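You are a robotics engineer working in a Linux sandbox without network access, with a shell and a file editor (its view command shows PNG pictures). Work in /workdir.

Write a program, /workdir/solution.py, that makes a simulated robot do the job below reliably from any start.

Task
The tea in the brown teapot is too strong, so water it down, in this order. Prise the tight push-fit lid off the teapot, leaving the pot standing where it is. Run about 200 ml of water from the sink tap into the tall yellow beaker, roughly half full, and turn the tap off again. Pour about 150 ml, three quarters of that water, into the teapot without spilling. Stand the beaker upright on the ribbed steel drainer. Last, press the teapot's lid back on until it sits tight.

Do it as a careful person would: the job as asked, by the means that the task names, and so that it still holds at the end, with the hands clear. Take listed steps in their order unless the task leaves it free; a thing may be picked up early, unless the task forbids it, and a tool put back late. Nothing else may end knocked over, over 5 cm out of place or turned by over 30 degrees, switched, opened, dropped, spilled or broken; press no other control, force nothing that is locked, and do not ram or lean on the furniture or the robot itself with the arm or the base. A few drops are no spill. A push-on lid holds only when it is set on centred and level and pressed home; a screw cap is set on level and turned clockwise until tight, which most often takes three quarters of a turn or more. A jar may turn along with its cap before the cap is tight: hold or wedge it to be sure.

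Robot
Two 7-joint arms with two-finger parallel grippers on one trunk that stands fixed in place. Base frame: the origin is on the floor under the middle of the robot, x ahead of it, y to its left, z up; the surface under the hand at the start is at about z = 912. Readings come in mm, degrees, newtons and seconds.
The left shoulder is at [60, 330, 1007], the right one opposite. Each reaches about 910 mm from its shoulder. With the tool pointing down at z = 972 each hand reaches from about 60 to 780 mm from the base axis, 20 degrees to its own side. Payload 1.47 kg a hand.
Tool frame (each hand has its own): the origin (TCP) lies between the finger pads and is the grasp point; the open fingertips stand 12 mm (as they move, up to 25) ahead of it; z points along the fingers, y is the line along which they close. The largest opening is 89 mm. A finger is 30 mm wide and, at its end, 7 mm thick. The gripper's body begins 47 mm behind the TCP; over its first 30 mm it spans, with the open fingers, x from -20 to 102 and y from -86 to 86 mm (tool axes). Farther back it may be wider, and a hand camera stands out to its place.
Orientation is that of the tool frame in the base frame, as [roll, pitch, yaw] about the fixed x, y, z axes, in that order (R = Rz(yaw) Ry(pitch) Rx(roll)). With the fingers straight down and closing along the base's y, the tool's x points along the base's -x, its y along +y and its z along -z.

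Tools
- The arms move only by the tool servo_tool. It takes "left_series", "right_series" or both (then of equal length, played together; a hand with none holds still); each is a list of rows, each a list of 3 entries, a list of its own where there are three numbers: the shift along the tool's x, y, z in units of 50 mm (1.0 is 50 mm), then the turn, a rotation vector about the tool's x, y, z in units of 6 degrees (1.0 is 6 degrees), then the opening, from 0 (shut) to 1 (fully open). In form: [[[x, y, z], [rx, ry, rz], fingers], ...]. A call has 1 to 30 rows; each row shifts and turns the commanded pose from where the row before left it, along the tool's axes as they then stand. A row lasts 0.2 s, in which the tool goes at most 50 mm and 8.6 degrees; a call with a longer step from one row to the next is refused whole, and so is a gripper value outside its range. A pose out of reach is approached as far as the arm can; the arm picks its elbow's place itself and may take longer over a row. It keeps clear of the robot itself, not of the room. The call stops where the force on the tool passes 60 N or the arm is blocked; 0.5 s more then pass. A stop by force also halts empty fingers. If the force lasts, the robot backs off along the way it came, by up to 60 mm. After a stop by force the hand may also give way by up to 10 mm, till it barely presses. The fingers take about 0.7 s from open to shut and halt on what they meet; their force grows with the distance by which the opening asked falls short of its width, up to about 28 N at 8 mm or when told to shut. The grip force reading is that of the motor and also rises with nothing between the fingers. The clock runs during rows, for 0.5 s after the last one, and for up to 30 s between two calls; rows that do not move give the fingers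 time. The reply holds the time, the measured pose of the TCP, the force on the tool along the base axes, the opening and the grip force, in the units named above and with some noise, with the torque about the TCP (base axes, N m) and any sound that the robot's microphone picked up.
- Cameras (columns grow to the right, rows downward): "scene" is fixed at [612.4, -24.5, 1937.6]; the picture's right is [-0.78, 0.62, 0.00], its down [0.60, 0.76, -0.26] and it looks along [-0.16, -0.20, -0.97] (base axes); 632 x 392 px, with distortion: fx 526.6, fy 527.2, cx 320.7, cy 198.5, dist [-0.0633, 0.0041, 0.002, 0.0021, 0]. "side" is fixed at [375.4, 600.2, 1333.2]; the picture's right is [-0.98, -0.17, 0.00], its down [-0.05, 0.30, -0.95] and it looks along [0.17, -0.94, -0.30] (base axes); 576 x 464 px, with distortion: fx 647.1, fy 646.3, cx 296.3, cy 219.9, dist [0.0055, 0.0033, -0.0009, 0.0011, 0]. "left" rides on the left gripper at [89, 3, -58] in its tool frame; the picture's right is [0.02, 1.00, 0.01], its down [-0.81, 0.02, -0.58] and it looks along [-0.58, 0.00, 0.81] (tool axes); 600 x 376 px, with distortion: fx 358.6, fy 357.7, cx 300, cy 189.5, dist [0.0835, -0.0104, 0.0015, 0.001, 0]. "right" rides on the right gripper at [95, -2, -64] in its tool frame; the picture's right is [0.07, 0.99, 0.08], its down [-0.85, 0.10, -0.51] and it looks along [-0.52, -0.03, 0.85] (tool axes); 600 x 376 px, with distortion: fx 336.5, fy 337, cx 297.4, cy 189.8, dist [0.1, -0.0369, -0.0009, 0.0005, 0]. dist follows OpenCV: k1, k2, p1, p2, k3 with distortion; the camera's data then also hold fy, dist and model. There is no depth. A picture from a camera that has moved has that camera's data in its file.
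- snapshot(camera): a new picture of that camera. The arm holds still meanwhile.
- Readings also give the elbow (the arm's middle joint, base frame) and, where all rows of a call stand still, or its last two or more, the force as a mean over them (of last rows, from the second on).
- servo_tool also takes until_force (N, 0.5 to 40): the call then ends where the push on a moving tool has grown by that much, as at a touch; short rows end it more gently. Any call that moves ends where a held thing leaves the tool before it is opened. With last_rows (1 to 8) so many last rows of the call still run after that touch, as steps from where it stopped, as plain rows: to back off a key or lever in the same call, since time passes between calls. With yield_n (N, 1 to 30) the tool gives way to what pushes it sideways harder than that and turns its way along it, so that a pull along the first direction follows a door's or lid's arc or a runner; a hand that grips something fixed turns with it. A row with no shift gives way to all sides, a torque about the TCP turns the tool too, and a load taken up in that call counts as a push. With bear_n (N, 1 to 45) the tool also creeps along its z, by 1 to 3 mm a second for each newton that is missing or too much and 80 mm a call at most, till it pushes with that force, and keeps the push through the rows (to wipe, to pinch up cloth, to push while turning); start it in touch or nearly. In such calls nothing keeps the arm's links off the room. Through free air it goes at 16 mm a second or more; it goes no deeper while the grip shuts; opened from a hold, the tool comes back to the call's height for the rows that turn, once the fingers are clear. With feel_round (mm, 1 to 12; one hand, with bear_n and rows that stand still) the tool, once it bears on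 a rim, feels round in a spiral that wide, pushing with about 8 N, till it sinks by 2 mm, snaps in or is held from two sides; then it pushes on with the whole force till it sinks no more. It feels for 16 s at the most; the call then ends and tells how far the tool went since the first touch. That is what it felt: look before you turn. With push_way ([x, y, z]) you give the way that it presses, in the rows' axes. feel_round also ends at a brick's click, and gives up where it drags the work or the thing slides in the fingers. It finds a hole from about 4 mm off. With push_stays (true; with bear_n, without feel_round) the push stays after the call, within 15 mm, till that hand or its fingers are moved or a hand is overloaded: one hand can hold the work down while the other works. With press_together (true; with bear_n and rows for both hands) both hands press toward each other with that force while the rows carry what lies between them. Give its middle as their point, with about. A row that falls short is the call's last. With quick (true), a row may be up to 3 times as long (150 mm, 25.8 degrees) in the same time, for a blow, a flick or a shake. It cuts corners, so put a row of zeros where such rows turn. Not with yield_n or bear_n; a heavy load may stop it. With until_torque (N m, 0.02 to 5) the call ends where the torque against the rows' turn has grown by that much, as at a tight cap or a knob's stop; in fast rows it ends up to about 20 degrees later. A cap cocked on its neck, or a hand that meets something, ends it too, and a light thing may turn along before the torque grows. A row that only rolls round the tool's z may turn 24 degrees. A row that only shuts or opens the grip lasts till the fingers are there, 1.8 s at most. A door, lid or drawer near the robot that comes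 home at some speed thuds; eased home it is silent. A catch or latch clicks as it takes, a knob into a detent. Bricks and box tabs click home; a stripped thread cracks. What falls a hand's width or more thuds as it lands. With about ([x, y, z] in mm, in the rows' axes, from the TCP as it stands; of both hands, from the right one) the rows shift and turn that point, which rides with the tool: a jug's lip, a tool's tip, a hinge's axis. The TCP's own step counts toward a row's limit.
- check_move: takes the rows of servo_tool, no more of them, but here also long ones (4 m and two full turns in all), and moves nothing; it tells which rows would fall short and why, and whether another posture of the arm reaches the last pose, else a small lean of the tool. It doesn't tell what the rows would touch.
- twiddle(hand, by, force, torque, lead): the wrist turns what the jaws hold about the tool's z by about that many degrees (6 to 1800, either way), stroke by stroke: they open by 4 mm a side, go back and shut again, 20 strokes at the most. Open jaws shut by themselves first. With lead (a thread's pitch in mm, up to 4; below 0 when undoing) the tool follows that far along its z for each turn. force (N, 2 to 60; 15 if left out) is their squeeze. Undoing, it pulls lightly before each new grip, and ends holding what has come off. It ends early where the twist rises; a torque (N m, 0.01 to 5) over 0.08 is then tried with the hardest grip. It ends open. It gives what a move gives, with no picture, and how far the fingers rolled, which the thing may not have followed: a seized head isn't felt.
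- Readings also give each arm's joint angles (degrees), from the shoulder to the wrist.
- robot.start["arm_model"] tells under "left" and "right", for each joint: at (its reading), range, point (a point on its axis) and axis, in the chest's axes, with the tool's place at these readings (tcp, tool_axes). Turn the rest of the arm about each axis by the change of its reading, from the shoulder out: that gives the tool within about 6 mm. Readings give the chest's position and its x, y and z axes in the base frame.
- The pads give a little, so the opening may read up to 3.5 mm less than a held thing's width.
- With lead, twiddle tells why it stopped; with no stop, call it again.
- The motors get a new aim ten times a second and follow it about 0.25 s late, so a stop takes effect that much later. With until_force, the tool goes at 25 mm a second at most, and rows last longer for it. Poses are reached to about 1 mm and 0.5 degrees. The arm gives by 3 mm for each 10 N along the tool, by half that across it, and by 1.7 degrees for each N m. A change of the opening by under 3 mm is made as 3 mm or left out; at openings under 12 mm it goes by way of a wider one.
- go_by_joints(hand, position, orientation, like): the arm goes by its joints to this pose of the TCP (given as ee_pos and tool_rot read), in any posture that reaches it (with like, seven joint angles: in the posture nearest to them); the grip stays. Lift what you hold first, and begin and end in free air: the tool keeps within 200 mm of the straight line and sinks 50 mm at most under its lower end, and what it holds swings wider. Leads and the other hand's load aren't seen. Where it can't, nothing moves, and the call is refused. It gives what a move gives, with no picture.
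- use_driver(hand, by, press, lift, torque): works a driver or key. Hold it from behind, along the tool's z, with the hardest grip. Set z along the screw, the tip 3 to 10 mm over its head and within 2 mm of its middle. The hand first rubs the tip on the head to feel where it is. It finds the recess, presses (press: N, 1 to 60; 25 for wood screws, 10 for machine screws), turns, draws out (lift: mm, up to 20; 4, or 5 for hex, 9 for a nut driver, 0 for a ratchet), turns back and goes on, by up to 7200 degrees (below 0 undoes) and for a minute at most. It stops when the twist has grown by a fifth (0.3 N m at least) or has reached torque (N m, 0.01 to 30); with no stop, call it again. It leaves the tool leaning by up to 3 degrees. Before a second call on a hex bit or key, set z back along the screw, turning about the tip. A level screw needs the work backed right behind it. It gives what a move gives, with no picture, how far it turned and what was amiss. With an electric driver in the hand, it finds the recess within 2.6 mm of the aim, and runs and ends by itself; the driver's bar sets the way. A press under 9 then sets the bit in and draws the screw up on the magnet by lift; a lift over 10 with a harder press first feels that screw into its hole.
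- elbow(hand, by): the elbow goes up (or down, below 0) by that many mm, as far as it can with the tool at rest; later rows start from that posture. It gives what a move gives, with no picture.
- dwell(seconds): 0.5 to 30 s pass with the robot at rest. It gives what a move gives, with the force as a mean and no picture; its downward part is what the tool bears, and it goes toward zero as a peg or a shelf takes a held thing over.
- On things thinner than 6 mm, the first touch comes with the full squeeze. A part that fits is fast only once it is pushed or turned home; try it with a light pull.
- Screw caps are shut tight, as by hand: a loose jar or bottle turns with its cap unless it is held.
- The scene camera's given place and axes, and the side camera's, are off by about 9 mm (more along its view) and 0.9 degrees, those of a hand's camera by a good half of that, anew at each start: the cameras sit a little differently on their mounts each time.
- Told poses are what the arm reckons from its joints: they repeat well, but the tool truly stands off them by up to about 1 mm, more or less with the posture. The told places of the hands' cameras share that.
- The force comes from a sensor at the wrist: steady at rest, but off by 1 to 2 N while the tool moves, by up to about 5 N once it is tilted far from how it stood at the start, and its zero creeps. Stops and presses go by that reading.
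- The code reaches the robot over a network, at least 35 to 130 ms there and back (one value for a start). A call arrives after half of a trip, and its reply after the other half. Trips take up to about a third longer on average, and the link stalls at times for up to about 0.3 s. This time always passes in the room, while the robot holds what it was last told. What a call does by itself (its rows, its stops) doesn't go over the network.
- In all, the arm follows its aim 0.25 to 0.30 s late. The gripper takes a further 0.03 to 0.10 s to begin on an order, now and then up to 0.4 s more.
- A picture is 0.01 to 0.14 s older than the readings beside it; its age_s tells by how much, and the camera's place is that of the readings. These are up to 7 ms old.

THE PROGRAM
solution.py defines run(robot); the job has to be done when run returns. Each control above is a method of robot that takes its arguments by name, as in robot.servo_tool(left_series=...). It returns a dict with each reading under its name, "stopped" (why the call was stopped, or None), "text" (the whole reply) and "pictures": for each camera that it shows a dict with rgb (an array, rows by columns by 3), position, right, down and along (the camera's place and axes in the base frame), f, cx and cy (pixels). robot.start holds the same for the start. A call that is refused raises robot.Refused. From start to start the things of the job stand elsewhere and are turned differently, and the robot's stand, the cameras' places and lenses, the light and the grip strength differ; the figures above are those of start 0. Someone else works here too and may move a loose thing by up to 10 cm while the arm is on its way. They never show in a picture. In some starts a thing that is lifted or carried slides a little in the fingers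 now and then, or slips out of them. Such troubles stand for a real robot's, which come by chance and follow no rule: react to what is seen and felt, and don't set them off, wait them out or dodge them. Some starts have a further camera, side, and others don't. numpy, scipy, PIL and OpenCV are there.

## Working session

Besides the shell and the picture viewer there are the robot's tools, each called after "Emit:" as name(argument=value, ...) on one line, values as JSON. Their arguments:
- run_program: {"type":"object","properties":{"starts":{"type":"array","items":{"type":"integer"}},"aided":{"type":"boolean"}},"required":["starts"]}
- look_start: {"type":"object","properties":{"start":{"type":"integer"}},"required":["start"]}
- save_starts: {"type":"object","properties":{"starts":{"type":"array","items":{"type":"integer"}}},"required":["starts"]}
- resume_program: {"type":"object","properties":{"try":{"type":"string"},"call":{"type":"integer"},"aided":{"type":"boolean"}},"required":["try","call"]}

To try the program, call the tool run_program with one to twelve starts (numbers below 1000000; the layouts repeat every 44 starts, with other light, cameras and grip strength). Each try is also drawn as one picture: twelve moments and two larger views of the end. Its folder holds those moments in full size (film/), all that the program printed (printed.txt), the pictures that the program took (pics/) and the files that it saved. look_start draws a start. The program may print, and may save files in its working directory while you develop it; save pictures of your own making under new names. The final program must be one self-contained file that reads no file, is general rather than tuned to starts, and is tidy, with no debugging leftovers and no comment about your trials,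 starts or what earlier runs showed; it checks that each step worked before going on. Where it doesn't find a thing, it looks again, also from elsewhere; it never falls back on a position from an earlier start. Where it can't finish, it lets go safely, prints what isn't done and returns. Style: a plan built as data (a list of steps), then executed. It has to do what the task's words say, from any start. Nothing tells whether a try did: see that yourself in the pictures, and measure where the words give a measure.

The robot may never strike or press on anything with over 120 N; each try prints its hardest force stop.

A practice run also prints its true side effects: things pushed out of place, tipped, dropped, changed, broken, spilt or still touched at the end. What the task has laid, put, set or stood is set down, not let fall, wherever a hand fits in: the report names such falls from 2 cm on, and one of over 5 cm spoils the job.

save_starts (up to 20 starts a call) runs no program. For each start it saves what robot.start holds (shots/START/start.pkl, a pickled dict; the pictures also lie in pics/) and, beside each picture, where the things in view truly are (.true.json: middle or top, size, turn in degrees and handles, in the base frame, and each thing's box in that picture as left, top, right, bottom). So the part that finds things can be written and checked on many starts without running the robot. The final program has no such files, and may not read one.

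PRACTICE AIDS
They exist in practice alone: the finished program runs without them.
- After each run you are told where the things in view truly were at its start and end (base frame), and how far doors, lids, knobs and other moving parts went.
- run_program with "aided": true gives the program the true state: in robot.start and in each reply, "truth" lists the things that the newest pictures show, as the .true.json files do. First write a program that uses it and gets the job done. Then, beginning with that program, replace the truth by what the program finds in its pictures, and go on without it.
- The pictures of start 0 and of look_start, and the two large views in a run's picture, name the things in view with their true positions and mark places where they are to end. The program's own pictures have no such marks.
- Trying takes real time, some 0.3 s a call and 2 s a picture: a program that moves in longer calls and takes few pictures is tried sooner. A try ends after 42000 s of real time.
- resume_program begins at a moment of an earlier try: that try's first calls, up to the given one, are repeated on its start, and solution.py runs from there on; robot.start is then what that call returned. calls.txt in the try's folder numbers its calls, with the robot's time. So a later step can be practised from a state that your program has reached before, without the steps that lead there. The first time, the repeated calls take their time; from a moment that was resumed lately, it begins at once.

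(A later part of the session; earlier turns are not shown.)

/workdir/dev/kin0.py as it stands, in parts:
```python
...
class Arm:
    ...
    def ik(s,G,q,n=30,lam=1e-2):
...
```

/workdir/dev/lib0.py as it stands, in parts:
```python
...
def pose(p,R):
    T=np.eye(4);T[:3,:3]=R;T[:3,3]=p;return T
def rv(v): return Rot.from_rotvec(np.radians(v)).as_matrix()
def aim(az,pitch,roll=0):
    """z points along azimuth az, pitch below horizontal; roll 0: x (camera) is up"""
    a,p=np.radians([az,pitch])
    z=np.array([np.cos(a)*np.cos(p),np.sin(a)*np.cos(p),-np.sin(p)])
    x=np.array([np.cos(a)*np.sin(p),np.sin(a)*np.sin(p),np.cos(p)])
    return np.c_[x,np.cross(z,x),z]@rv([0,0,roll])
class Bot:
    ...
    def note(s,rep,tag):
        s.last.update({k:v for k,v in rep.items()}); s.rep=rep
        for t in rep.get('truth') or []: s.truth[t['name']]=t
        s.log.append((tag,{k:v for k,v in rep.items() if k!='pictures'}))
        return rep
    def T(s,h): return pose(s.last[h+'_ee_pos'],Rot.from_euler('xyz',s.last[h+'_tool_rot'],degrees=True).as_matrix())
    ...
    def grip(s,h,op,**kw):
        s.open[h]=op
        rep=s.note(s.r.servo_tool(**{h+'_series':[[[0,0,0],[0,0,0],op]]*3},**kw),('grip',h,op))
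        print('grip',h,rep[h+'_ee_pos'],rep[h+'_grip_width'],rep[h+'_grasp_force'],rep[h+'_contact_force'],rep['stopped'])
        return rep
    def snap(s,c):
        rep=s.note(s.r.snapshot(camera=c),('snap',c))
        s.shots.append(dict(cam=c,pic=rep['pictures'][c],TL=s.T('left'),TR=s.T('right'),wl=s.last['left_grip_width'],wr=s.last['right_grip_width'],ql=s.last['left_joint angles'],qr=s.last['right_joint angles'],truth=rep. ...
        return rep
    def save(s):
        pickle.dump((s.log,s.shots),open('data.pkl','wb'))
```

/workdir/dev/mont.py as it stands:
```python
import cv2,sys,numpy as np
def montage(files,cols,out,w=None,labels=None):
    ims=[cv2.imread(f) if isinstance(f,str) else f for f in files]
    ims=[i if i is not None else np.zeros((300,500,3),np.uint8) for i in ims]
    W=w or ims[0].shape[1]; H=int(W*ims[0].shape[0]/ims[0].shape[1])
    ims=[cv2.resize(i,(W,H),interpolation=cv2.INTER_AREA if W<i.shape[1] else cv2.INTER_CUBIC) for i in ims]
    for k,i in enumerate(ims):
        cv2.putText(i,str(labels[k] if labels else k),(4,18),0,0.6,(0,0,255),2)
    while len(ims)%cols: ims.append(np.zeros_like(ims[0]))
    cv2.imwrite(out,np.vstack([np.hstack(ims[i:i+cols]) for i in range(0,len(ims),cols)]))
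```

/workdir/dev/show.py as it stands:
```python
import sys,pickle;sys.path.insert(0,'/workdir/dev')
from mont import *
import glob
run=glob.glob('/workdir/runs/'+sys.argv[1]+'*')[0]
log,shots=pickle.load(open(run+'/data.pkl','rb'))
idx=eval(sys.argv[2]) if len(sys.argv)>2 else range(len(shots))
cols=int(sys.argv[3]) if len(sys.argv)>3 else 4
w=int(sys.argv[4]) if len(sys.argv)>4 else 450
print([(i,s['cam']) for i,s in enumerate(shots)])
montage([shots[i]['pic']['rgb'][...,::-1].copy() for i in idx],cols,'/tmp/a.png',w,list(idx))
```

View /tmp/a.png

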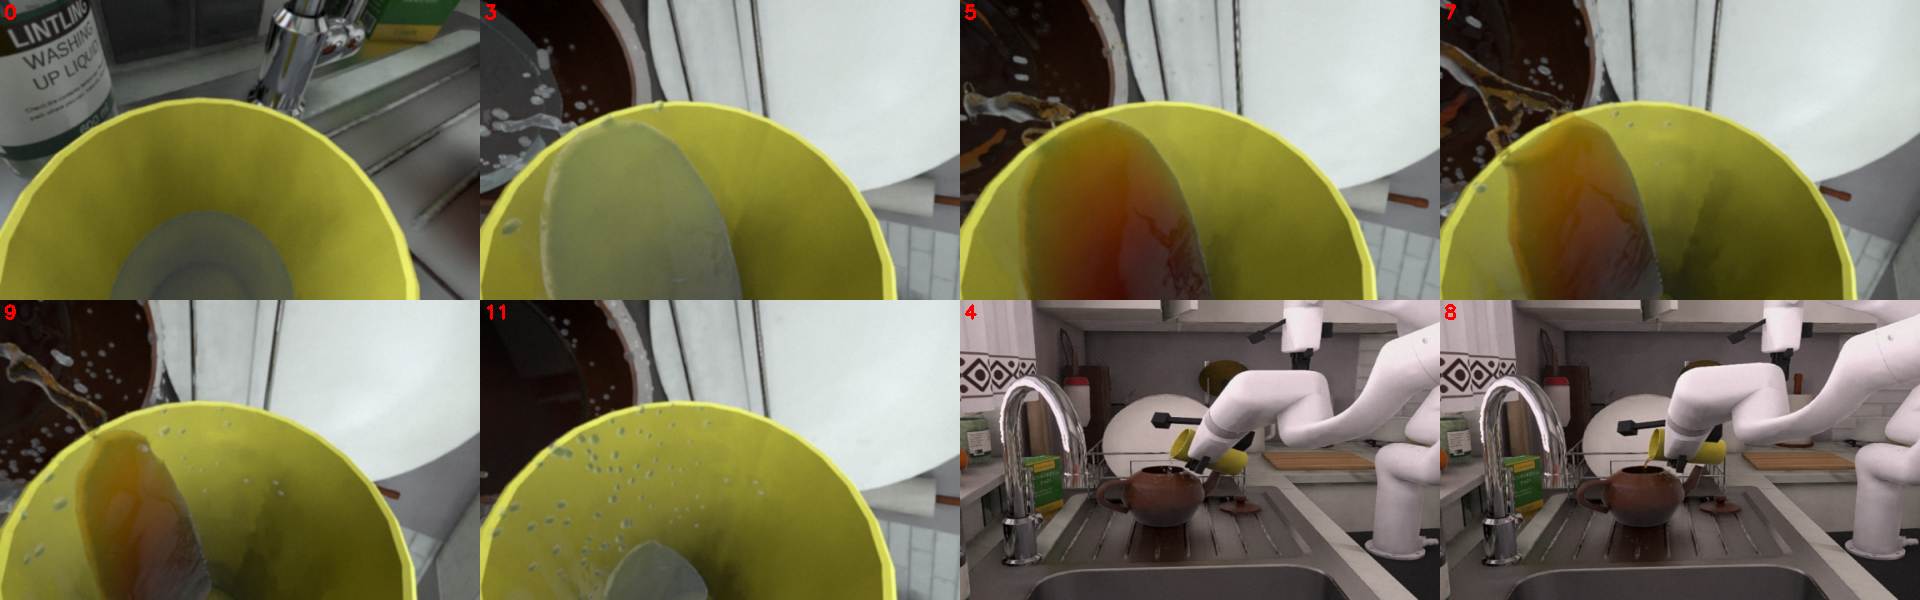

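View /workdir/runs/013_start2/film.png

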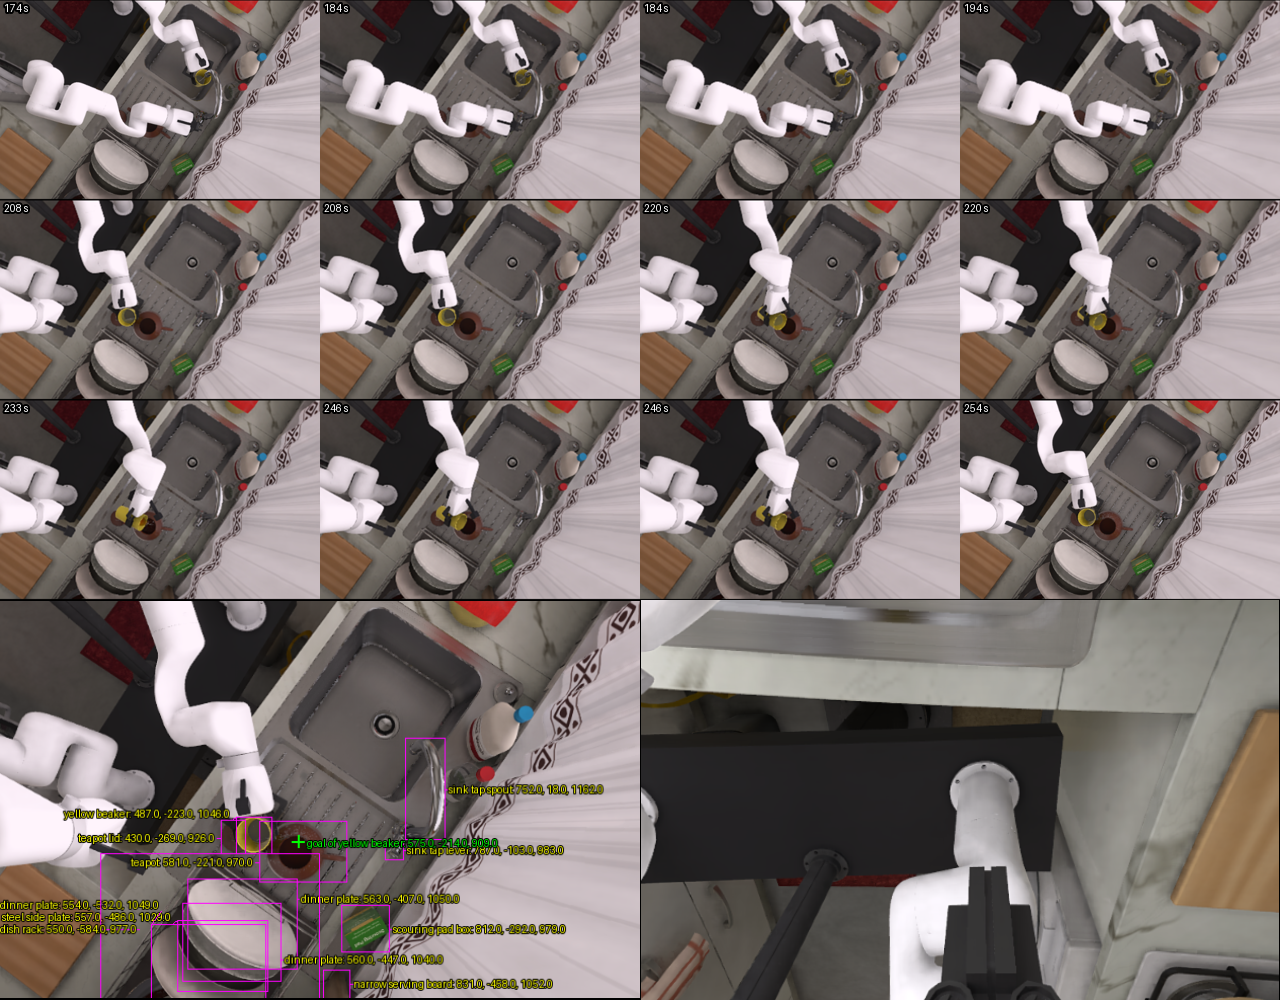

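```bash
cd /workdir; cat > dev/e9.py <<'E'
def run(robot):
    b=Bot(robot); arms={h:Arm(robot.start,h) for h in('left','right')}
    def gbj(h,p,R,seed=None):
        G=pose(p,R); q,e=arms[h].ik(G,b.last[h+'_joint angles'] if seed is None else seed,60)
        t=b.last['t']; q0=b.last[h+'_joint angles']
        try: rep=b.note(b.r.go_by_joints(hand=h,position=G[:3,3].tolist(),orientation=Rot.from_matrix(G[:3,:3]).as_euler('xyz',degrees=True).tolist(),like=q.tolist()),'gbj')
        except robot.Refused as x: print('refused',x); return
        print('gbj',h,round(e,3),np.round(q),np.abs(q-rep[h+'_joint angles']).max().round(1),'dq',np.abs(q-q0).max().round(),'dt',round(rep['t']-t,1),rep['stopped'])
    def view(h,target,az,pitch,dist,roll=0,seed=None):
        R=aim(az,pitch,roll)@rv([0,34,0]); gbj(h,np.array(target)-aim(az,pitch)[:,2]*dist-R@[92,0,-60],R,seed); b.snap(h)
    try:
        gbj('left',[420,250,1280],aim(-20,60),[20,-20,0,100,0,60,0])
        gbj('right',[500,-230,1330],aim(10,50),[15,-20,0,100,0,60,0]); b.snap('right'); b.snap('left'); b.snap('scene')
        pot=[615,-186,990]; bk=[404,-196,990]; tap=[760,-60,1060]
        view('right',pot,10,90,330); view('right',pot,30,60,300); view('right',pot,0,45,280); view('right',bk,60,80,270); view('right',bk,0,110,270)
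        view('right',tap,25,40,330); view('right',tap,40,60,330)
        gbj('right',[330,-330,1300],aim(0,70),[0,-20,0,100,0,60,0])
        view('left',pot,-60,50,330); view('left',pot,-70,30,300); view('left',bk,-90,30,280); view('left',bk,-70,65,280)
        view('left',tap,-10,35,350,seed=[20,-20,0,100,0,20,0]); view('left',tap,-45,40,370); view('left',[560,100,900],-10,90,500,seed=[20,-20,0,100,0,60,0])
        gbj('left',[540,0,1150],aim(-35,0),[35,-20,0,120,0,-20,0]); L=b.T('left')
        view('right',L[:3,3]-L[:3,2]*130,55,90,330,seed=[40,0,0,70,0,60,0]); b.snap('side'); b.snap('scene')
        b.grip('left',0); b.snap('right')
        b.note(robot.servo_tool(left_series=[[[0,0,0],[0,0,-3],0]]*5),'roll'); b.snap('right'); b.snap('side')
        b.grip('left',.78)
        b.note(robot.servo_tool(left_series=[[[0,0,0],[0,0,3],.78]]*10),'roll'); b.snap('right')
        gbj('right',[330,-330,1300],aim(0,70),[0,-20,0,100,0,60,0]); b.snap('scene'); b.snap('side')
    finally: b.save()
E
cat dev/lib0.py dev/kin0.py dev/e9.py > solution.py
```

```text
(no output)
```

Emit:
run_program(starts=[0], aided=true)

```text
start 0: the program ran to its end; ended at 65 s after 50 calls; force stops 0; side effects: none; picture: runs/014_start0/film.png
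truly, at the start (base frame, mm): teapot middle [615.0, -184.0, 973.0], turned -90.0 degrees; yellow beaker middle [404.0, -196.0, 974.0], turned 179.0 degrees; sink drainer top [567.0, -274.0, 912.0], turned -97.0 degrees; sink tap spout middle [752.0, -49.0, 1165.0], turned to -52.0 degrees (shut 0.0, open 60.0); teapot lid middle [615.0, -186.0, 1048.0], turned -90.0 degrees; washing up liquid bottle middle [837.0, 50.0, 1038.0], turned -81.0 degrees
truly, at the end (base frame, mm): teapot middle [615.0, -184.0, 973.0], turned -90.0 degrees; yellow beaker middle [404.0, -196.0, 974.0], turned 179.0 degrees; sink drainer top [567.0, -274.0, 912.0], turned -97.0 degrees; sink tap spout middle [752.0, -49.0, 1165.0], turned to -52.0 degrees (shut 0.0, open 60.0); teapot lid middle [615.0, -186.0, 1048.0], turned -90.0 degrees; washing up liquid bottle middle [837.0, 50.0, 1038.0], turned -81.0 degrees; sink tap lever middle [783.0, -171.0, 986.0], turned to 0.0 degrees (shut 0.0, open 40.0); dinner plate middle [549.0, -464.0, 1053.0], turned -97.0 degrees; dinner plate middle [544.0, -503.0, 1042.0], turned -97.0 degrees; hand wash bottle middle [836.0, 225.0, 1040.0], turned -87.0 degrees; steel side plate middle [539.0, -543.0, 1032.0], turned -97.0 degrees; dinner plate middle [534.0, -589.0, 1052.0], turned -97.0 degrees
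truly, parts that move: sink tap spout turns from 0 (shut) to 60 (open) degrees: -52 at the start, -52 to -52 on the way, -52 at the end; sink tap lever turns from 0 (shut) to 40 (open) degrees: 0 at the start, 0 to 0 on the way, 0 at the end
gbj left 0.0 [ 18. -35.  -5. 107.   0.  78.  -6.] 0.6 dq 137.0 dt 3.5 None
refused it found no way there; nothing moved
gbj right 0.0 [ 17. -12.  -0. 103.  -4.  56.   8.] 3.0 dq 143.0 dt 4.2 None
gbj right 0.0 [ 39. -47. -30. 154.   9.   7. -33.] 1.5 dq 51.0 dt 2.0 None
gbj right 0.0 [ -8. -31.  54. 164.  56. -38. -12.] 0.6 dq 85.0 dt 2.6 None
gbj right 0.0 [ 31. -58. -26. 142.  12.  63. -52.] 0.5 dq 101.0 dt 3.0 None
gbj right 0.0 [  5. -27.  13. 114.   2.  80.  17.] 0.4 dq 70.0 dt 2.4 None
gbj right 0.0 [ 45. -13. -29. 144. -13. -37.   3.] 83.2 dq 117.0 dt 3.6 None
gbj right 0.0 [ 58. -10. -42. 109.  45.  25. -59.] 1.0 dq 78.0 dt 2.5 None
gbj right 0.0 [  0. -39.   0.  99.   0. 100.   0.] 0.3 dq 75.0 dt 2.5 None
gbj left 0.0 [120. -41. -69. 132.  36. -13. -73.] 10.8 dq 103.0 dt 2.9 None
gbj left 0.0 [127. -90. -86. 136.  -3. -14. -85.] 124.5 dq 50.0 dt 3.3 None
gbj left 0.0 [   5.   -3.   13.  144.  107.   82. -143.] 0.9 dq 15.0 dt 1.3 None
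gbj left 0.0 [ 12. -28.  34. 134.  77.  32. -76.] 1.3 dq 67.0 dt 2.3 None
gbj left 0.0 [-53. -58.  78. 135.   6. -21.  51.] 22.5 dq 126.0 dt 3.9 None
gbj left 0.0 [-109.  -13.  103.  117.  -64.  -59.   60.] 1.4 dq 54.0 dt 2.0 None
gbj left 0.0 [ 18. -10.  11.  86.  -9.  72.  19.] 0.3 dq 132.0 dt 3.6 None
gbj left 0.0 [ 36.   2.  -2. 140.  -1. -52.   1.] 102.4 dq 124.0 dt 5.9 None
gbj right 0.0 [ 42.   0.   2.  59.   6.  87. -10.] 2.0 dq 42.0 dt 1.8 None
grip left [540.4, -0.1, 1150.2] 0.0 22.4 [-0.2, 0.2, 0.5] None
grip left [539.9, -0.3, 1149.9] 69.1 0.1 [-0.3, 0.2, 0.7] None
gbj right 0.0 [  0. -39.   0.  99.   0. 100.   0.] 0.2 dq 40.0 dt 2.6 None
```

```bash
cd /workdir; python3 dev/show.py 014 "[18,21,22,24,25,26]" 3 640; cp /tmp/a.png /tmp/b.png;  python3 dev/show.py 014 "[3,4,5,6,8,9,10,11,12,14,15,16]" 4 480 >/dev/null
```

```text
[(0, 'right'), (1, 'left'), (2, 'scene'), (3, 'right'), (4, 'right'), (5, 'right'), (6, 'right'), (7, 'right'), (8, 'right'), (9, 'right'), (10, 'left'), (11, 'left'), (12, 'left'), (13, 'left'), (14, 'left'), (15, 'left'), (16, 'left'), (17, 'right'), (18, 'side'), (19, 'scene'), (20, 'right'), (21, 'right'), (22, 'side'), (23, 'right'), (24, 'scene'), (25, 'side')]Traceback (most recent call last):
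  File "/workdir/dev/show.py", line 10, in <module>
    montage([shots[i]['pic']['rgb'][...,::-1].copy() for i in idx],cols,'/tmp/a.png',w,list(idx))
             ~~~~~^^^
IndexError: list index out of range
```

View /tmp/a.png

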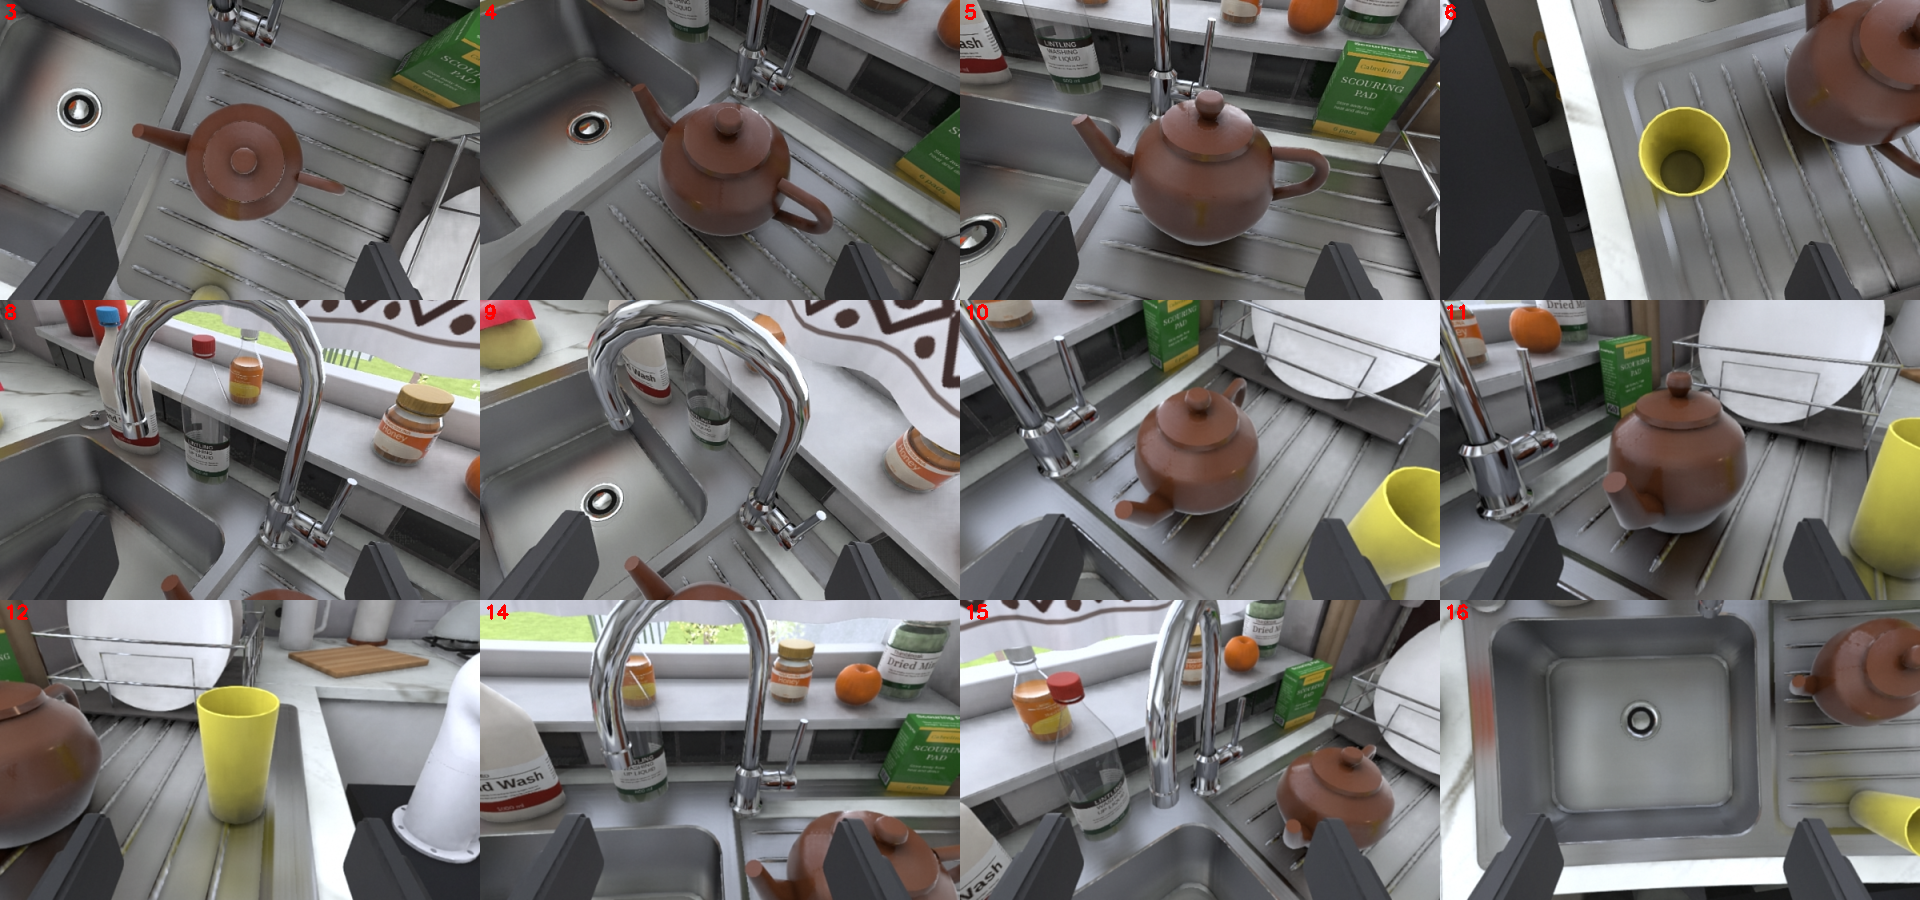

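```bash
cd /workdir; cat > dev/vis0.py <<'E'
exec(open('/workdir/dev/lib0.py').read());exec(open('/workdir/dev/kin0.py').read())
import cv2,sys,glob
sys.path.insert(0,'/workdir/dev')
from mont import montage
from scipy.optimize import least_squares
class Cam:
    def __init__(s,pic,fix=np.zeros(6)):
        s.pic=pic; R=Rot.from_matrix(np.c_[pic['right'],pic['down'],pic['along']]).as_matrix()
        s.p=pic['position']+R@fix[:3]; s.R=R@rv(fix[3:]); s.K=np.array([[pic['f'],0,pic['cx']],[0,pic['fy'],pic['cy']],[0,0,1.]]); s.d=np.array(pic['dist'],float)
    def proj(s,P):
        c=(np.atleast_2d(P)-s.p)@s.R; x,y=(c[:,:2]/c[:,2:]).T; r=np.minimum(x*x+y*y,1.5); k1,k2,p1,p2,k3=s.d; g=1+k1*r+k2*r*r
        return np.c_[(x*g+2*p1*x*y+p2*(r+2*x*x))*s.K[0,0]+s.K[0,2],(y*g+p1*(r+2*y*y)+2*p2*x*y)*s.K[1,1]+s.K[1,2]]
    def ray(s,uv):
        n=cv2.undistortPoints(np.array(uv,float).reshape(-1,1,2),s.K,s.d)[:,0]; d=np.c_[n,np.ones(len(n))]@s.R.T
        return d/np.linalg.norm(d,axis=1)[:,None]
    def onz(s,uv,z):
        d=s.ray(uv); return s.p+d*((z-s.p[2])/d[:,2:])
def load(run): return pickle.load(open(glob.glob('/workdir/runs/'+run+'*')[0]+'/data.pkl','rb'))
def siftcal(shots,idx):
    sift=cv2.SIFT_create(contrastThreshold=.02,enable_precise_upscale=True); F={}
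    for i in idx:
        g=cv2.cvtColor(shots[i]['pic']['rgb'],cv2.COLOR_RGB2GRAY); k,d=sift.detectAndCompute(g,None); F[i]=(np.array([x.pt for x in k]),d)
    M=[]
    def epi(a,b,u,v):
        r1,r2=a.ray(u),b.ray(v); t=b.p-a.p; t/=np.linalg.norm(t); n1=np.cross(t,r1);n2=np.cross(t,r2)
        return (n1*r2).sum(1)/np.sqrt((n1**2).sum(1)+(n2**2).sum(1))*350
    for i in idx:
        for j in idx:
            if j<=i or np.linalg.norm(shots[i]['pic']['position']-shots[j]['pic']['position'])<40: continue
            m=[a for a,b in cv2.BFMatcher().knnMatch(F[i][1],F[j][1],2) if a.distance<.75*b.distance]
            if len(m)<5: continue
            u=F[i][0][[a.queryIdx for a in m]];v=F[j][0][[a.trainIdx for a in m]]
            ok=(np.abs(epi(Cam(shots[i]['pic']),Cam(shots[j]['pic']),u,v))<12)&(np.linalg.norm(u-v,axis=1)>3)
            if ok.sum()>4: M.append((i,j,u[ok],v[ok]))
    names=sorted({shots[i]['cam'] for i in idx})
    def res(x):
        C={i:Cam(shots[i]['pic'],x.reshape(-1,6)[names.index(shots[i]['cam'])]) for i in idx}
        return np.concatenate([epi(C[i],C[j],u,v) for i,j,u,v in M]+[x/np.tile([5,5,5,.5,.5,.5],len(names))*.3])
    x=np.zeros(6*len(names))
    for sc in(3,1,.5): x=least_squares(res,x,loss='cauchy',f_scale=sc).x
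    r=res(x); print(len(r),np.median(np.abs(r)),(np.abs(r)<1).sum())
    return dict(zip(names,x.reshape(-1,6)))
E
cat > /tmp/t.py <<'E'
exec(open('dev/vis0.py').read())
log,shots=load('014'); l2,s2=load('005')
S=shots+s2
idx=[i for i,s in enumerate(S) if s['cam'] in('left','right') and i not in (17,20,21,23)]
cal=siftcal(S,idx[::2]); print(cal)
cal=siftcal(S,idx[1::2]); print(cal)
cal=siftcal(S,idx+[2,25]); print(cal)
pickle.dump(cal,open('dev/cal0.pkl','wb'))
st=log[0][1]; arm=Arm(st,'left')
ims=[]
for i in (17,20,21,23,24,25):
    s=shots[i]; c=Cam(s['pic'],cal[s['cam']]); im=s['pic']['rgb'][...,::-1].copy(); T=s['TL']
    ax=0 if abs(T[2,0])<.5 else 1
    if s['cam']=='right':
      for z in range(-200,41,20):
        for y in range(-120,121,20):
            p=np.array([0,0,z,1.]);p[ax]=y
            cv2.circle(im,tuple(c.proj((T@p)[:3])[0].round().astype(int).tolist()),2 if(z%100==0 and y%100==0) else 1,(0,0,255) if y>=0 else (255,0,0),-1)
    ims.append(im)
montage(ims,3,'/tmp/a.png',660)
E
python3 /tmp/t.py
```

```text
452 0.922121092596063 234
{'left': array([-5.93, -3.53, -4.5 , -0.17,  0.65, -0.04]), 'right': array([-1.32,  2.57, 12.73, -0.39,  0.4 , -0.05])}
510 0.7838706180875592 271
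{'left': array([-2.73, -6.24, -5.5 , -0.16,  0.58,  0.19]), 'right': array([-4.67,  2.36, 17.2 , -0.18,  1.03, -0.12])}
2310 0.8155244696792826 1229
{'left': array([-2.94, -2.1 , -4.59,  0.12,  0.44,  0.06]), 'right': array([ 2.46,  3.18, 12.52, -0.33,  0.14, -0.12]), 'scene': array([-7.09, 15.76,  8.7 , -0.85,  0.33,  0.86]), 'side': array([ 0.29,  7.2 , -1.42, -0.04, -0.3 ,  0.61])}
```

View /tmp/a.png

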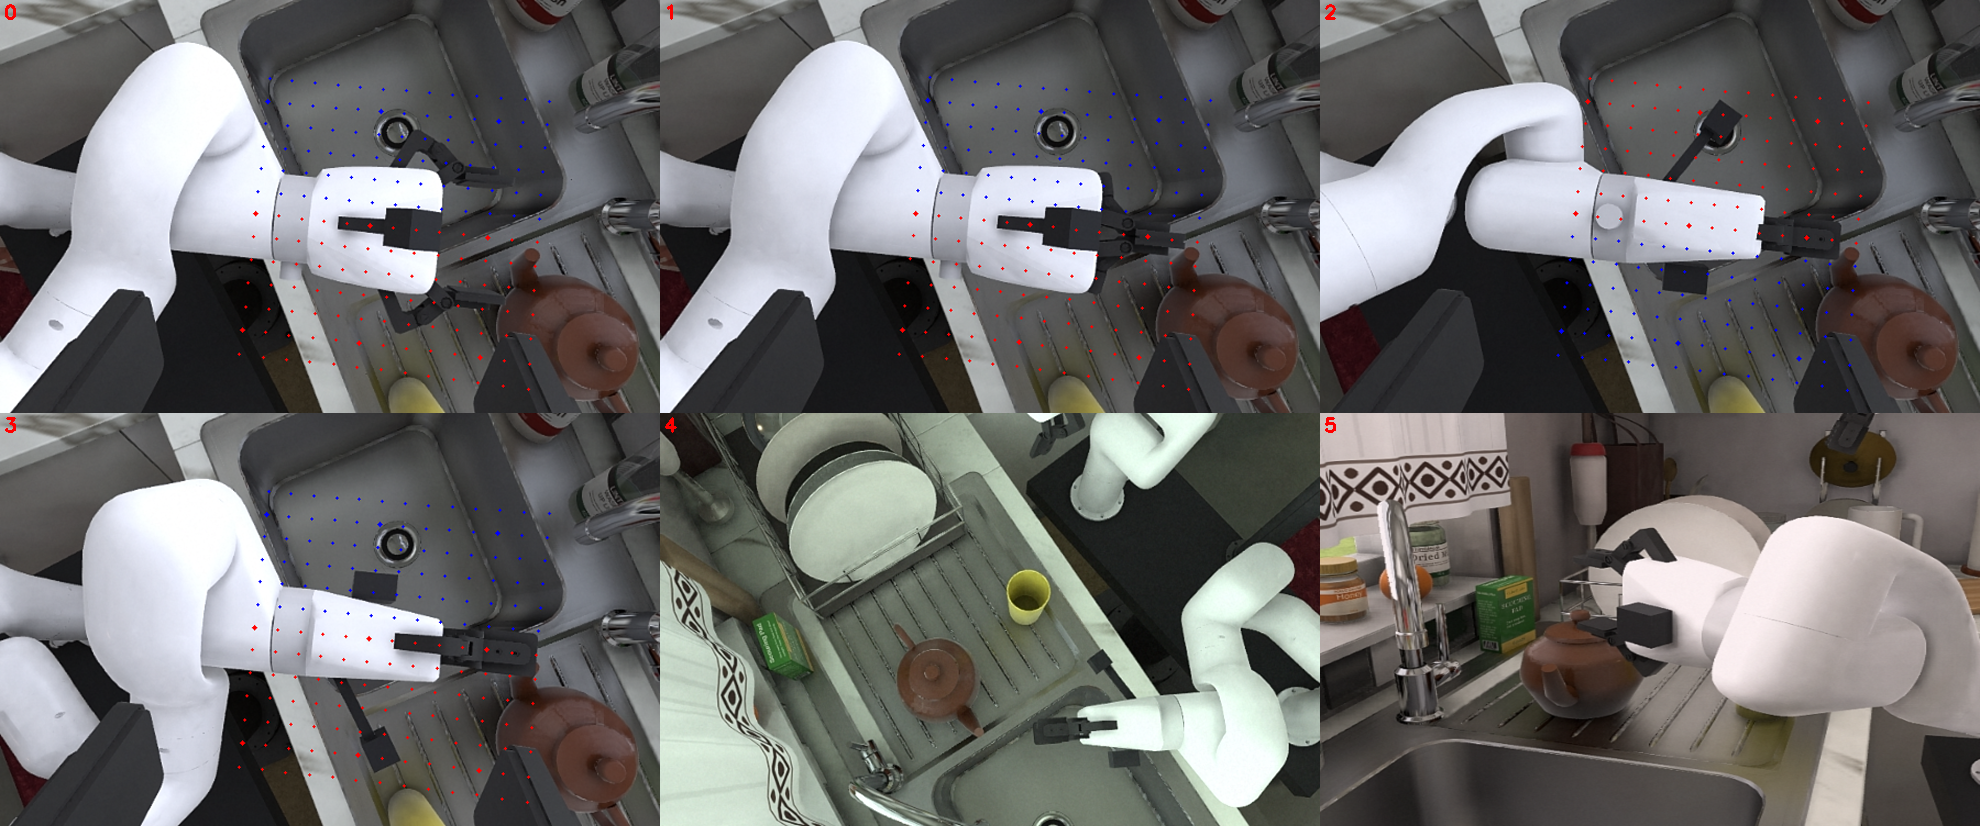

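```bash
cd /workdir; mkdir -p src; cat > src/a_base.py <<'E'
"""Water down the tea: lid off, fill the beaker at the tap, pour, beaker down, lid on.

Lengths are in mm, angles in degrees, forces in N and volumes in ml. The job is the
list PLAN at the end of this file.
"""
import itertools
import warnings
from dataclasses import dataclass, field, replace

import cv2
import numpy as np
from scipy import ndimage
from scipy.optimize import brentq, least_squares
from scipy.spatial.transform import Rotation

HANDS = ("left", "right")
UP = np.array([0.0, 0.0, 1.0])
FULL_OPENING = 89.0


class Failed(Exception):
    """A step did not work."""


# ---------------------------------------------------------------- geometry

def turn(vector):
    return Rotation.from_rotvec(np.radians(vector)).as_matrix()


def turn_vector(matrix):
    return np.degrees(Rotation.from_matrix(matrix).as_rotvec())


def pose(place, axes=None):
    result = np.eye(4)
    result[:3, 3] = place
    if axes is not None:
        result[:3, :3] = axes
    return result


def shifted(frame, by):
    return pose(by) @ frame


def turned(frame, point, vector):
    axes = turn(vector)
    return pose(point - axes @ point, axes) @ frame


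def carry(frame, points):
    return np.asarray(points, float) @ frame[:3, :3].T + frame[:3, 3]


def length(vectors):
    return np.sqrt(np.sum(np.square(vectors), axis=-1))


def unit(vectors):
    return vectors / np.maximum(length(vectors), 1e-9)[..., None]


def heading(azimuth):
    angle = np.radians(azimuth)
    return np.stack([np.cos(angle), np.sin(angle), 0 * angle], axis=-1)


def azimuth_of(vector):
    return np.degrees(np.arctan2(vector[1], vector[0]))


def aim(azimuth, pitch, roll=0.0):
    """Tool axes with the fingers along an azimuth, pitched down, and the camera on top."""
    level = np.array([[0.0, 0, 1], [0, -1, 0], [1, 0, 0]])
    return turn(UP * azimuth) @ turn([0, pitch, 0]) @ level @ turn(UP * roll)


def trace(frames, mm=20.0, degrees=5.0):
    """Poses along straight lines through the frames, without the first."""
    result = []
    for start, end in zip(frames, frames[1:]):
        shift = end[:3, 3] - start[:3, 3]
        twist = turn_vector(start[:3, :3].T @ end[:3, :3])
        count = int(np.ceil(max(length(shift) / mm, length(twist) / degrees, 1)))
        parts = np.arange(1, count + 1) / count
        result += [pose(start[:3, 3] + part * shift, start[:3, :3] @ axes)
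                   for part, axes in zip(parts, turn(np.outer(parts, twist)))]
    return result


def beads(knots, spacing):
    """Rows spaced evenly along a polyline; columns after the third go along with it."""
    knots = np.asarray(knots, float)
    run = np.r_[0, np.cumsum(length(np.diff(knots[:, :3], axis=0)))]
    at = np.linspace(0, run[-1], int(run[-1] / spacing) + 2)
    return np.column_stack([np.interp(at, run, column) for column in knots.T])


def carry_balls(frame, balls):
    return np.column_stack([carry(frame, balls[:, :3]), balls[:, 3]])

E
cat > src/b_arm.py <<'E'

# ---------------------------------------------------------------- the arms

# Balls that fill each link: (joints that carry it, joint at its origin, joint whose axis runs
# along it, joint whose axis is its side), then rows of (across, side, along, radius).
LINK_BALLS = [
    ((1, 1, 0, 1), [(0, 0, -170, 55), (0, 0, -90, 52), (0, -5, 0, 60)]),
    ((2, 1, 2, 1), [(0, 75, 0, 55), (0, 70, 60, 48), (0, 35, 115, 48), (0, 0, 165, 48)]),
    ((3, 3, 2, 3), [(-45, 0, -80, 46), (-22, 0, -40, 48), (0, 0, 0, 54)]),
    ((4, 3, 4, 3), [(0, -65, 0, 52), (-35, -68, 35, 46), (-68, -55, 75, 44),
                    (-77, -25, 120, 44), (-77, 0, 160, 45)]),
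    ((5, 4, 4, 5), [(0, 0, -150, 44), (0, 20, -118, 40), (0, 55, -88, 36), (0, 76, -50, 38),
                    (0, 72, 0, 47)]),
    ((6, 5, 6, 5), [(0, 0, 0, 50), (-38, 0, 0, 48), (-76, 0, 0, 47), (-42, 0, 32, 42),
                    (-76, 0, 45, 41)]),
]
PALM_BALLS = [(0, 0, -170, 41), (0, 42, -170, 14), (0, 16, -132, 40), (0, -16, -132, 40),
              (0, 22, -98, 34), (0, -22, -98, 34), (0, 28, -66, 27), (0, -28, -66, 27),
              (0, 0, -72, 27), (-42, 0, -112, 22), (-42, 0, -92, 22), (58, 0, -110, 16)]
# One finger's balls, shut and fully open.
FINGER_BALLS = np.array([
    [(8, 3, 17, 8), (-8, 3, 17, 8), (8, 6, 2, 9), (-8, 6, 2, 9), (0, 12, -20, 17),
     (0, 40, -50, 14)],
    [(8, 48, 5, 8), (-8, 48, 5, 8), (8, 51, -10, 9), (-8, 51, -10, 9), (0, 56, -34, 17),
     (0, 74, -66, 14)]], float)


class Arm:
    """Kinematics and bulk of one arm, for whole batches of postures."""

    def __init__(self, model, chest, camera):
        self.zero = np.array(model["at"])
        self.low, self.high = np.array(model["range"]).T
        self.points = carry(chest, model["point"])
        self.axes = unit(np.array(model["axis"]) @ chest[:3, :3].T)
        self.tool = chest @ pose(model["tcp"], turn(turn_vector(np.array(model["tool_axes"]).T)))
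        self.shoulder = self.points[0]
        self.camera = camera
        self.cross = np.array([np.cross(np.eye(3), axis) for axis in self.axes])
        outward = np.sign(self.axes[0, 2])
        carriers, balls = [], []
        for (carrier, origin, along, side), rows in LINK_BALLS:
            along, side = outward * self.axes[along], self.axes[side]
            frame = pose(self.points[origin], np.column_stack([np.cross(side, along), side, along]))
            balls.append(carry_balls(frame, np.array(rows, float)))
            carriers += [carrier] * len(rows)
        self.link_balls, self.carriers = np.vstack(balls), np.array(carriers)

    def motions(self, joints):
        """How each link has moved from the model's posture: (postures, 8, 4, 4)."""
        angle = np.radians(joints - self.zero)[..., None, None]
        step = np.tile(np.eye(4), (len(joints), 7, 1, 1))
        step[..., :3, :3] += np.sin(angle) * self.cross + (1 - np.cos(angle)) * (self.cross @ self.cross)
        step[..., :3, 3] = self.points - (step[..., :3, :3] @ self.points[..., None])[..., 0]
        chain = np.tile(np.eye(4), (len(joints), 8, 1, 1))
        for joint in range(7):
            chain[:, joint + 1] = chain[:, joint] @ step[:, joint]
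        return chain

    def tools(self, joints):
        return self.motions(joints)[:, 7] @ self.tool

    def approach(self, joints, goals, rounds):
        """Move toward the goal poses by the least joint motion, as the servo does."""
        for _ in range(rounds):
            chain = self.motions(joints)
            tool = chain[:, 7] @ self.tool
            axes = (chain[:, :7, :3, :3] @ self.axes[..., None])[..., 0]
            points = (chain[:, :7, :3, :3] @ self.points[..., None])[..., 0] + chain[:, :7, :3, 3]
            rates = np.concatenate([np.cross(axes, tool[:, None, :3, 3] - points) / 1000, axes], axis=2)
            twist = turn_vector(goals[:, :3, :3] @ tool[:, :3, :3].transpose(0, 2, 1))
            error = np.hstack([(goals[:, :3, 3] - tool[:, :3, 3]) / 1000, np.radians(twist)])
            square = rates.transpose(0, 2, 1) @ rates + 2e-5 * np.eye(6)
            step = np.degrees(rates @ np.linalg.solve(square, error[..., None]))[..., 0]
            step /= np.maximum(np.abs(step).max(axis=1, keepdims=True) / 25, 1)
            joints = np.clip(joints + step, self.low, self.high)
        return joints, length(error) * 1000

    def hand_balls(self, opening):
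        """The gripper's balls in the tool frame; the first eight are the fingertips."""
        part = opening / FULL_OPENING
        finger = FINGER_BALLS[0] + (FINGER_BALLS[1] - FINGER_BALLS[0]) * [part, part, part ** 2, part]
        fingers = np.stack([finger, finger * [1, -1, 1, 1]], axis=1).reshape(-1, 4)
        return np.vstack([fingers, PALM_BALLS, np.r_[self.camera + [4, 0, -14], 25]])

    def balls(self, joints, hand_balls):
        """Centres (postures, balls, 3) and radii of the links' balls, then the hand's."""
        chain = self.motions(joints)
        frames = np.concatenate([chain, chain[:, 7:] @ self.tool], axis=1)
        frames = frames[:, np.r_[self.carriers, [8] * len(hand_balls)].astype(int)]
        balls = np.vstack([self.link_balls, hand_balls])
        return np.einsum("nbij,bj->nbi", frames[..., :3, :3], balls[:, :3]) + frames[..., :3, 3], balls[:, 3]

E
cat > /tmp/t.py <<'E'
exec(open('dev/vis0.py').read()); exec(open('src/a_base.py').read());exec(open('src/b_arm.py').read())
log,shots=load('014'); l2,s2=load('005'); cal=pickle.load(open('dev/cal0.pkl','rb'))
l3,s3=load('010'); l4,s4=load('008');l5,s5=load('013')
st=log[0][1]; arms={h:Arm(st['arm_model'][h],pose(st['chest position']),np.array([91,0,-60.])) for h in HANDS}
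ims=[]
for s in (shots[17],shots[21],s3[6],s3[5],s4[1],s4[4]):
    c=Cam(s['pic'],cal[s['cam']]*(s['cam']=='right')); im=s['pic']['rgb'][...,::-1].copy()
    for h,q,w in (('left',s['ql'],s['wl']),('right',s['qr'],s['wr'])):
        C,r=arms[h].balls(np.array([q]),arms[h].hand_balls(w)); m=np.zeros(im.shape[:2],np.uint8)
        for p,rr in zip(C[0],r):
            d=(p-c.p)@c.R[:,2]
            if d<150: continue
            v=unit(p-c.p); a=unit(np.cross(v,[.3,.5,.8])); bb=np.cross(v,a); t=np.linspace(0,6.28,24)[:,None]
            cv2.fillPoly(m,[c.proj(p+rr*(np.cos(t)*a+np.sin(t)*bb)).round().astype(np.int32)],255)
        cv2.drawContours(im,cv2.findContours(m,cv2.RETR_LIST,1)[0],-1,(0,0,255),1)
    ims.append(im)
montage(ims,3,'/tmp/a.png',620)
E
python3 /tmp/t.py
```

```text
(no output)
```

View /tmp/a.png

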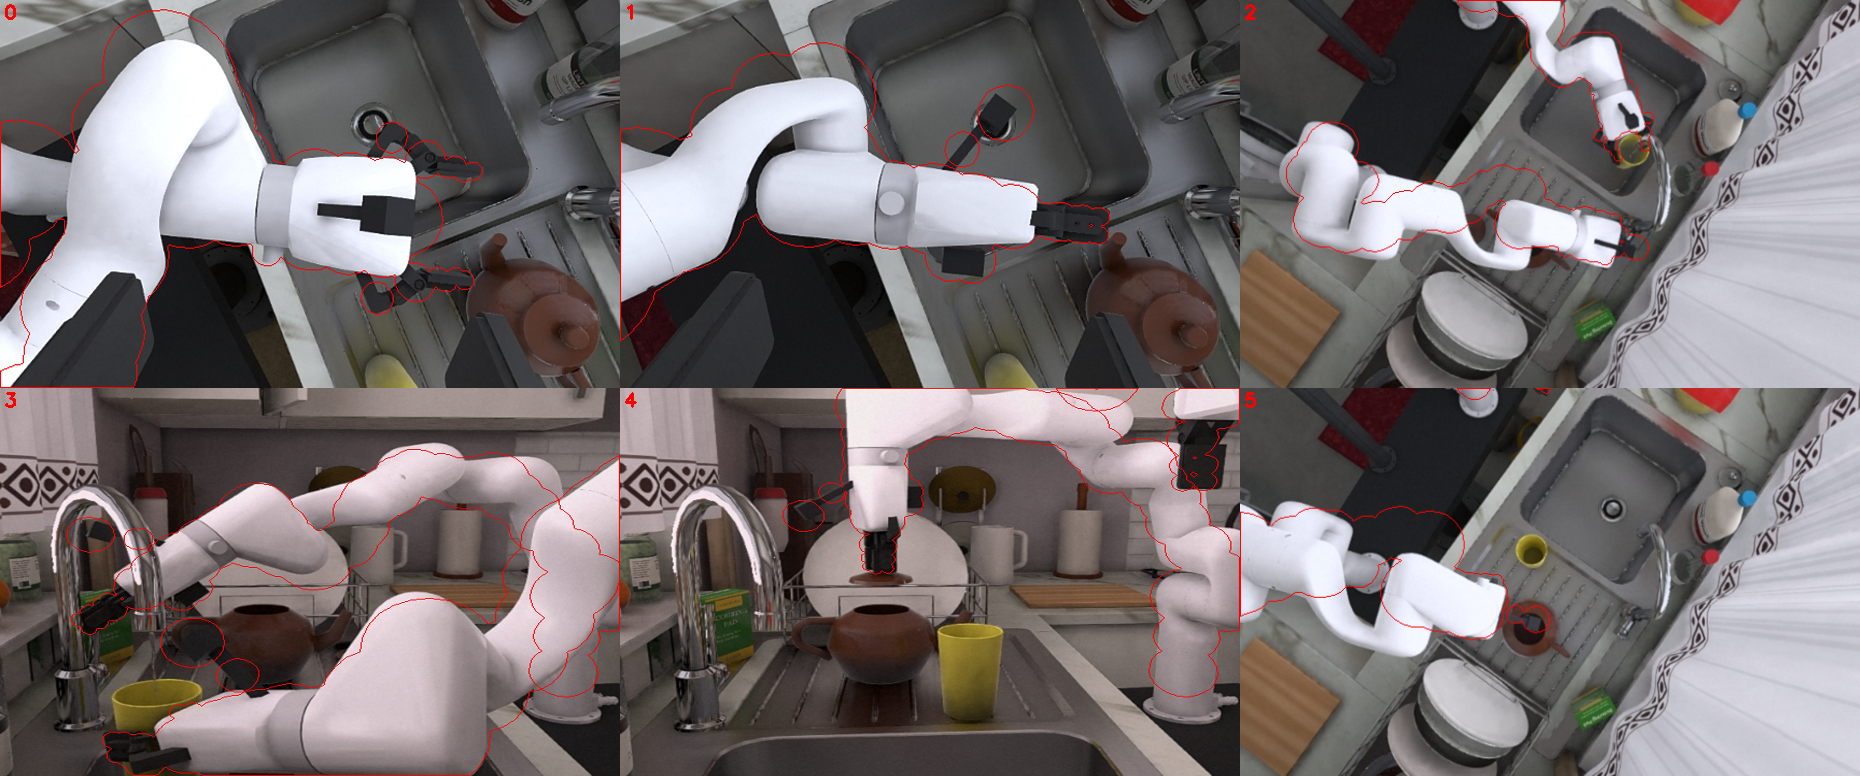

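```bash
cd /workdir; python3 - <<'E'
s=open('src/b_arm.py').read()
s=s.replace("np.column_stack([np.cross(side, along), side, along]))","np.column_stack([np.cross(side, along), -outward * side, along]))")
s=s.replace("""[(0, -65, 0, 52), (-35, -68, 35, 46), (-68, -55, 75, 44),
                    (-77, -25, 120, 44), (-77, 0, 160, 45)]""","""[(0, 58, 0, 50), (-35, 62, 35, 45), (-68, 50, 75, 44),
                    (-77, 22, 120, 44), (-77, 0, 160, 45)]""")
s=s.replace("(0, 55, -88, 36), (0, 76, -50, 38),\n                    (0, 72, 0, 47)","(0, 52, -88, 35), (0, 70, -48, 37),\n                    (0, 64, 0, 45)")
open('src/b_arm.py','w').write(s)
s=open('/tmp/t.py').read()
s=s.replace("(shots[17],shots[21],s3[6],s3[5],s4[1],s4[4])","(s3[6],s4[4],s2[5],s2[11],s5[8],s4[6])").replace("620","520")
open('/tmp/t.py','w').write(s)
E
python3 /tmp/t.py
```

```text
(no output)
```

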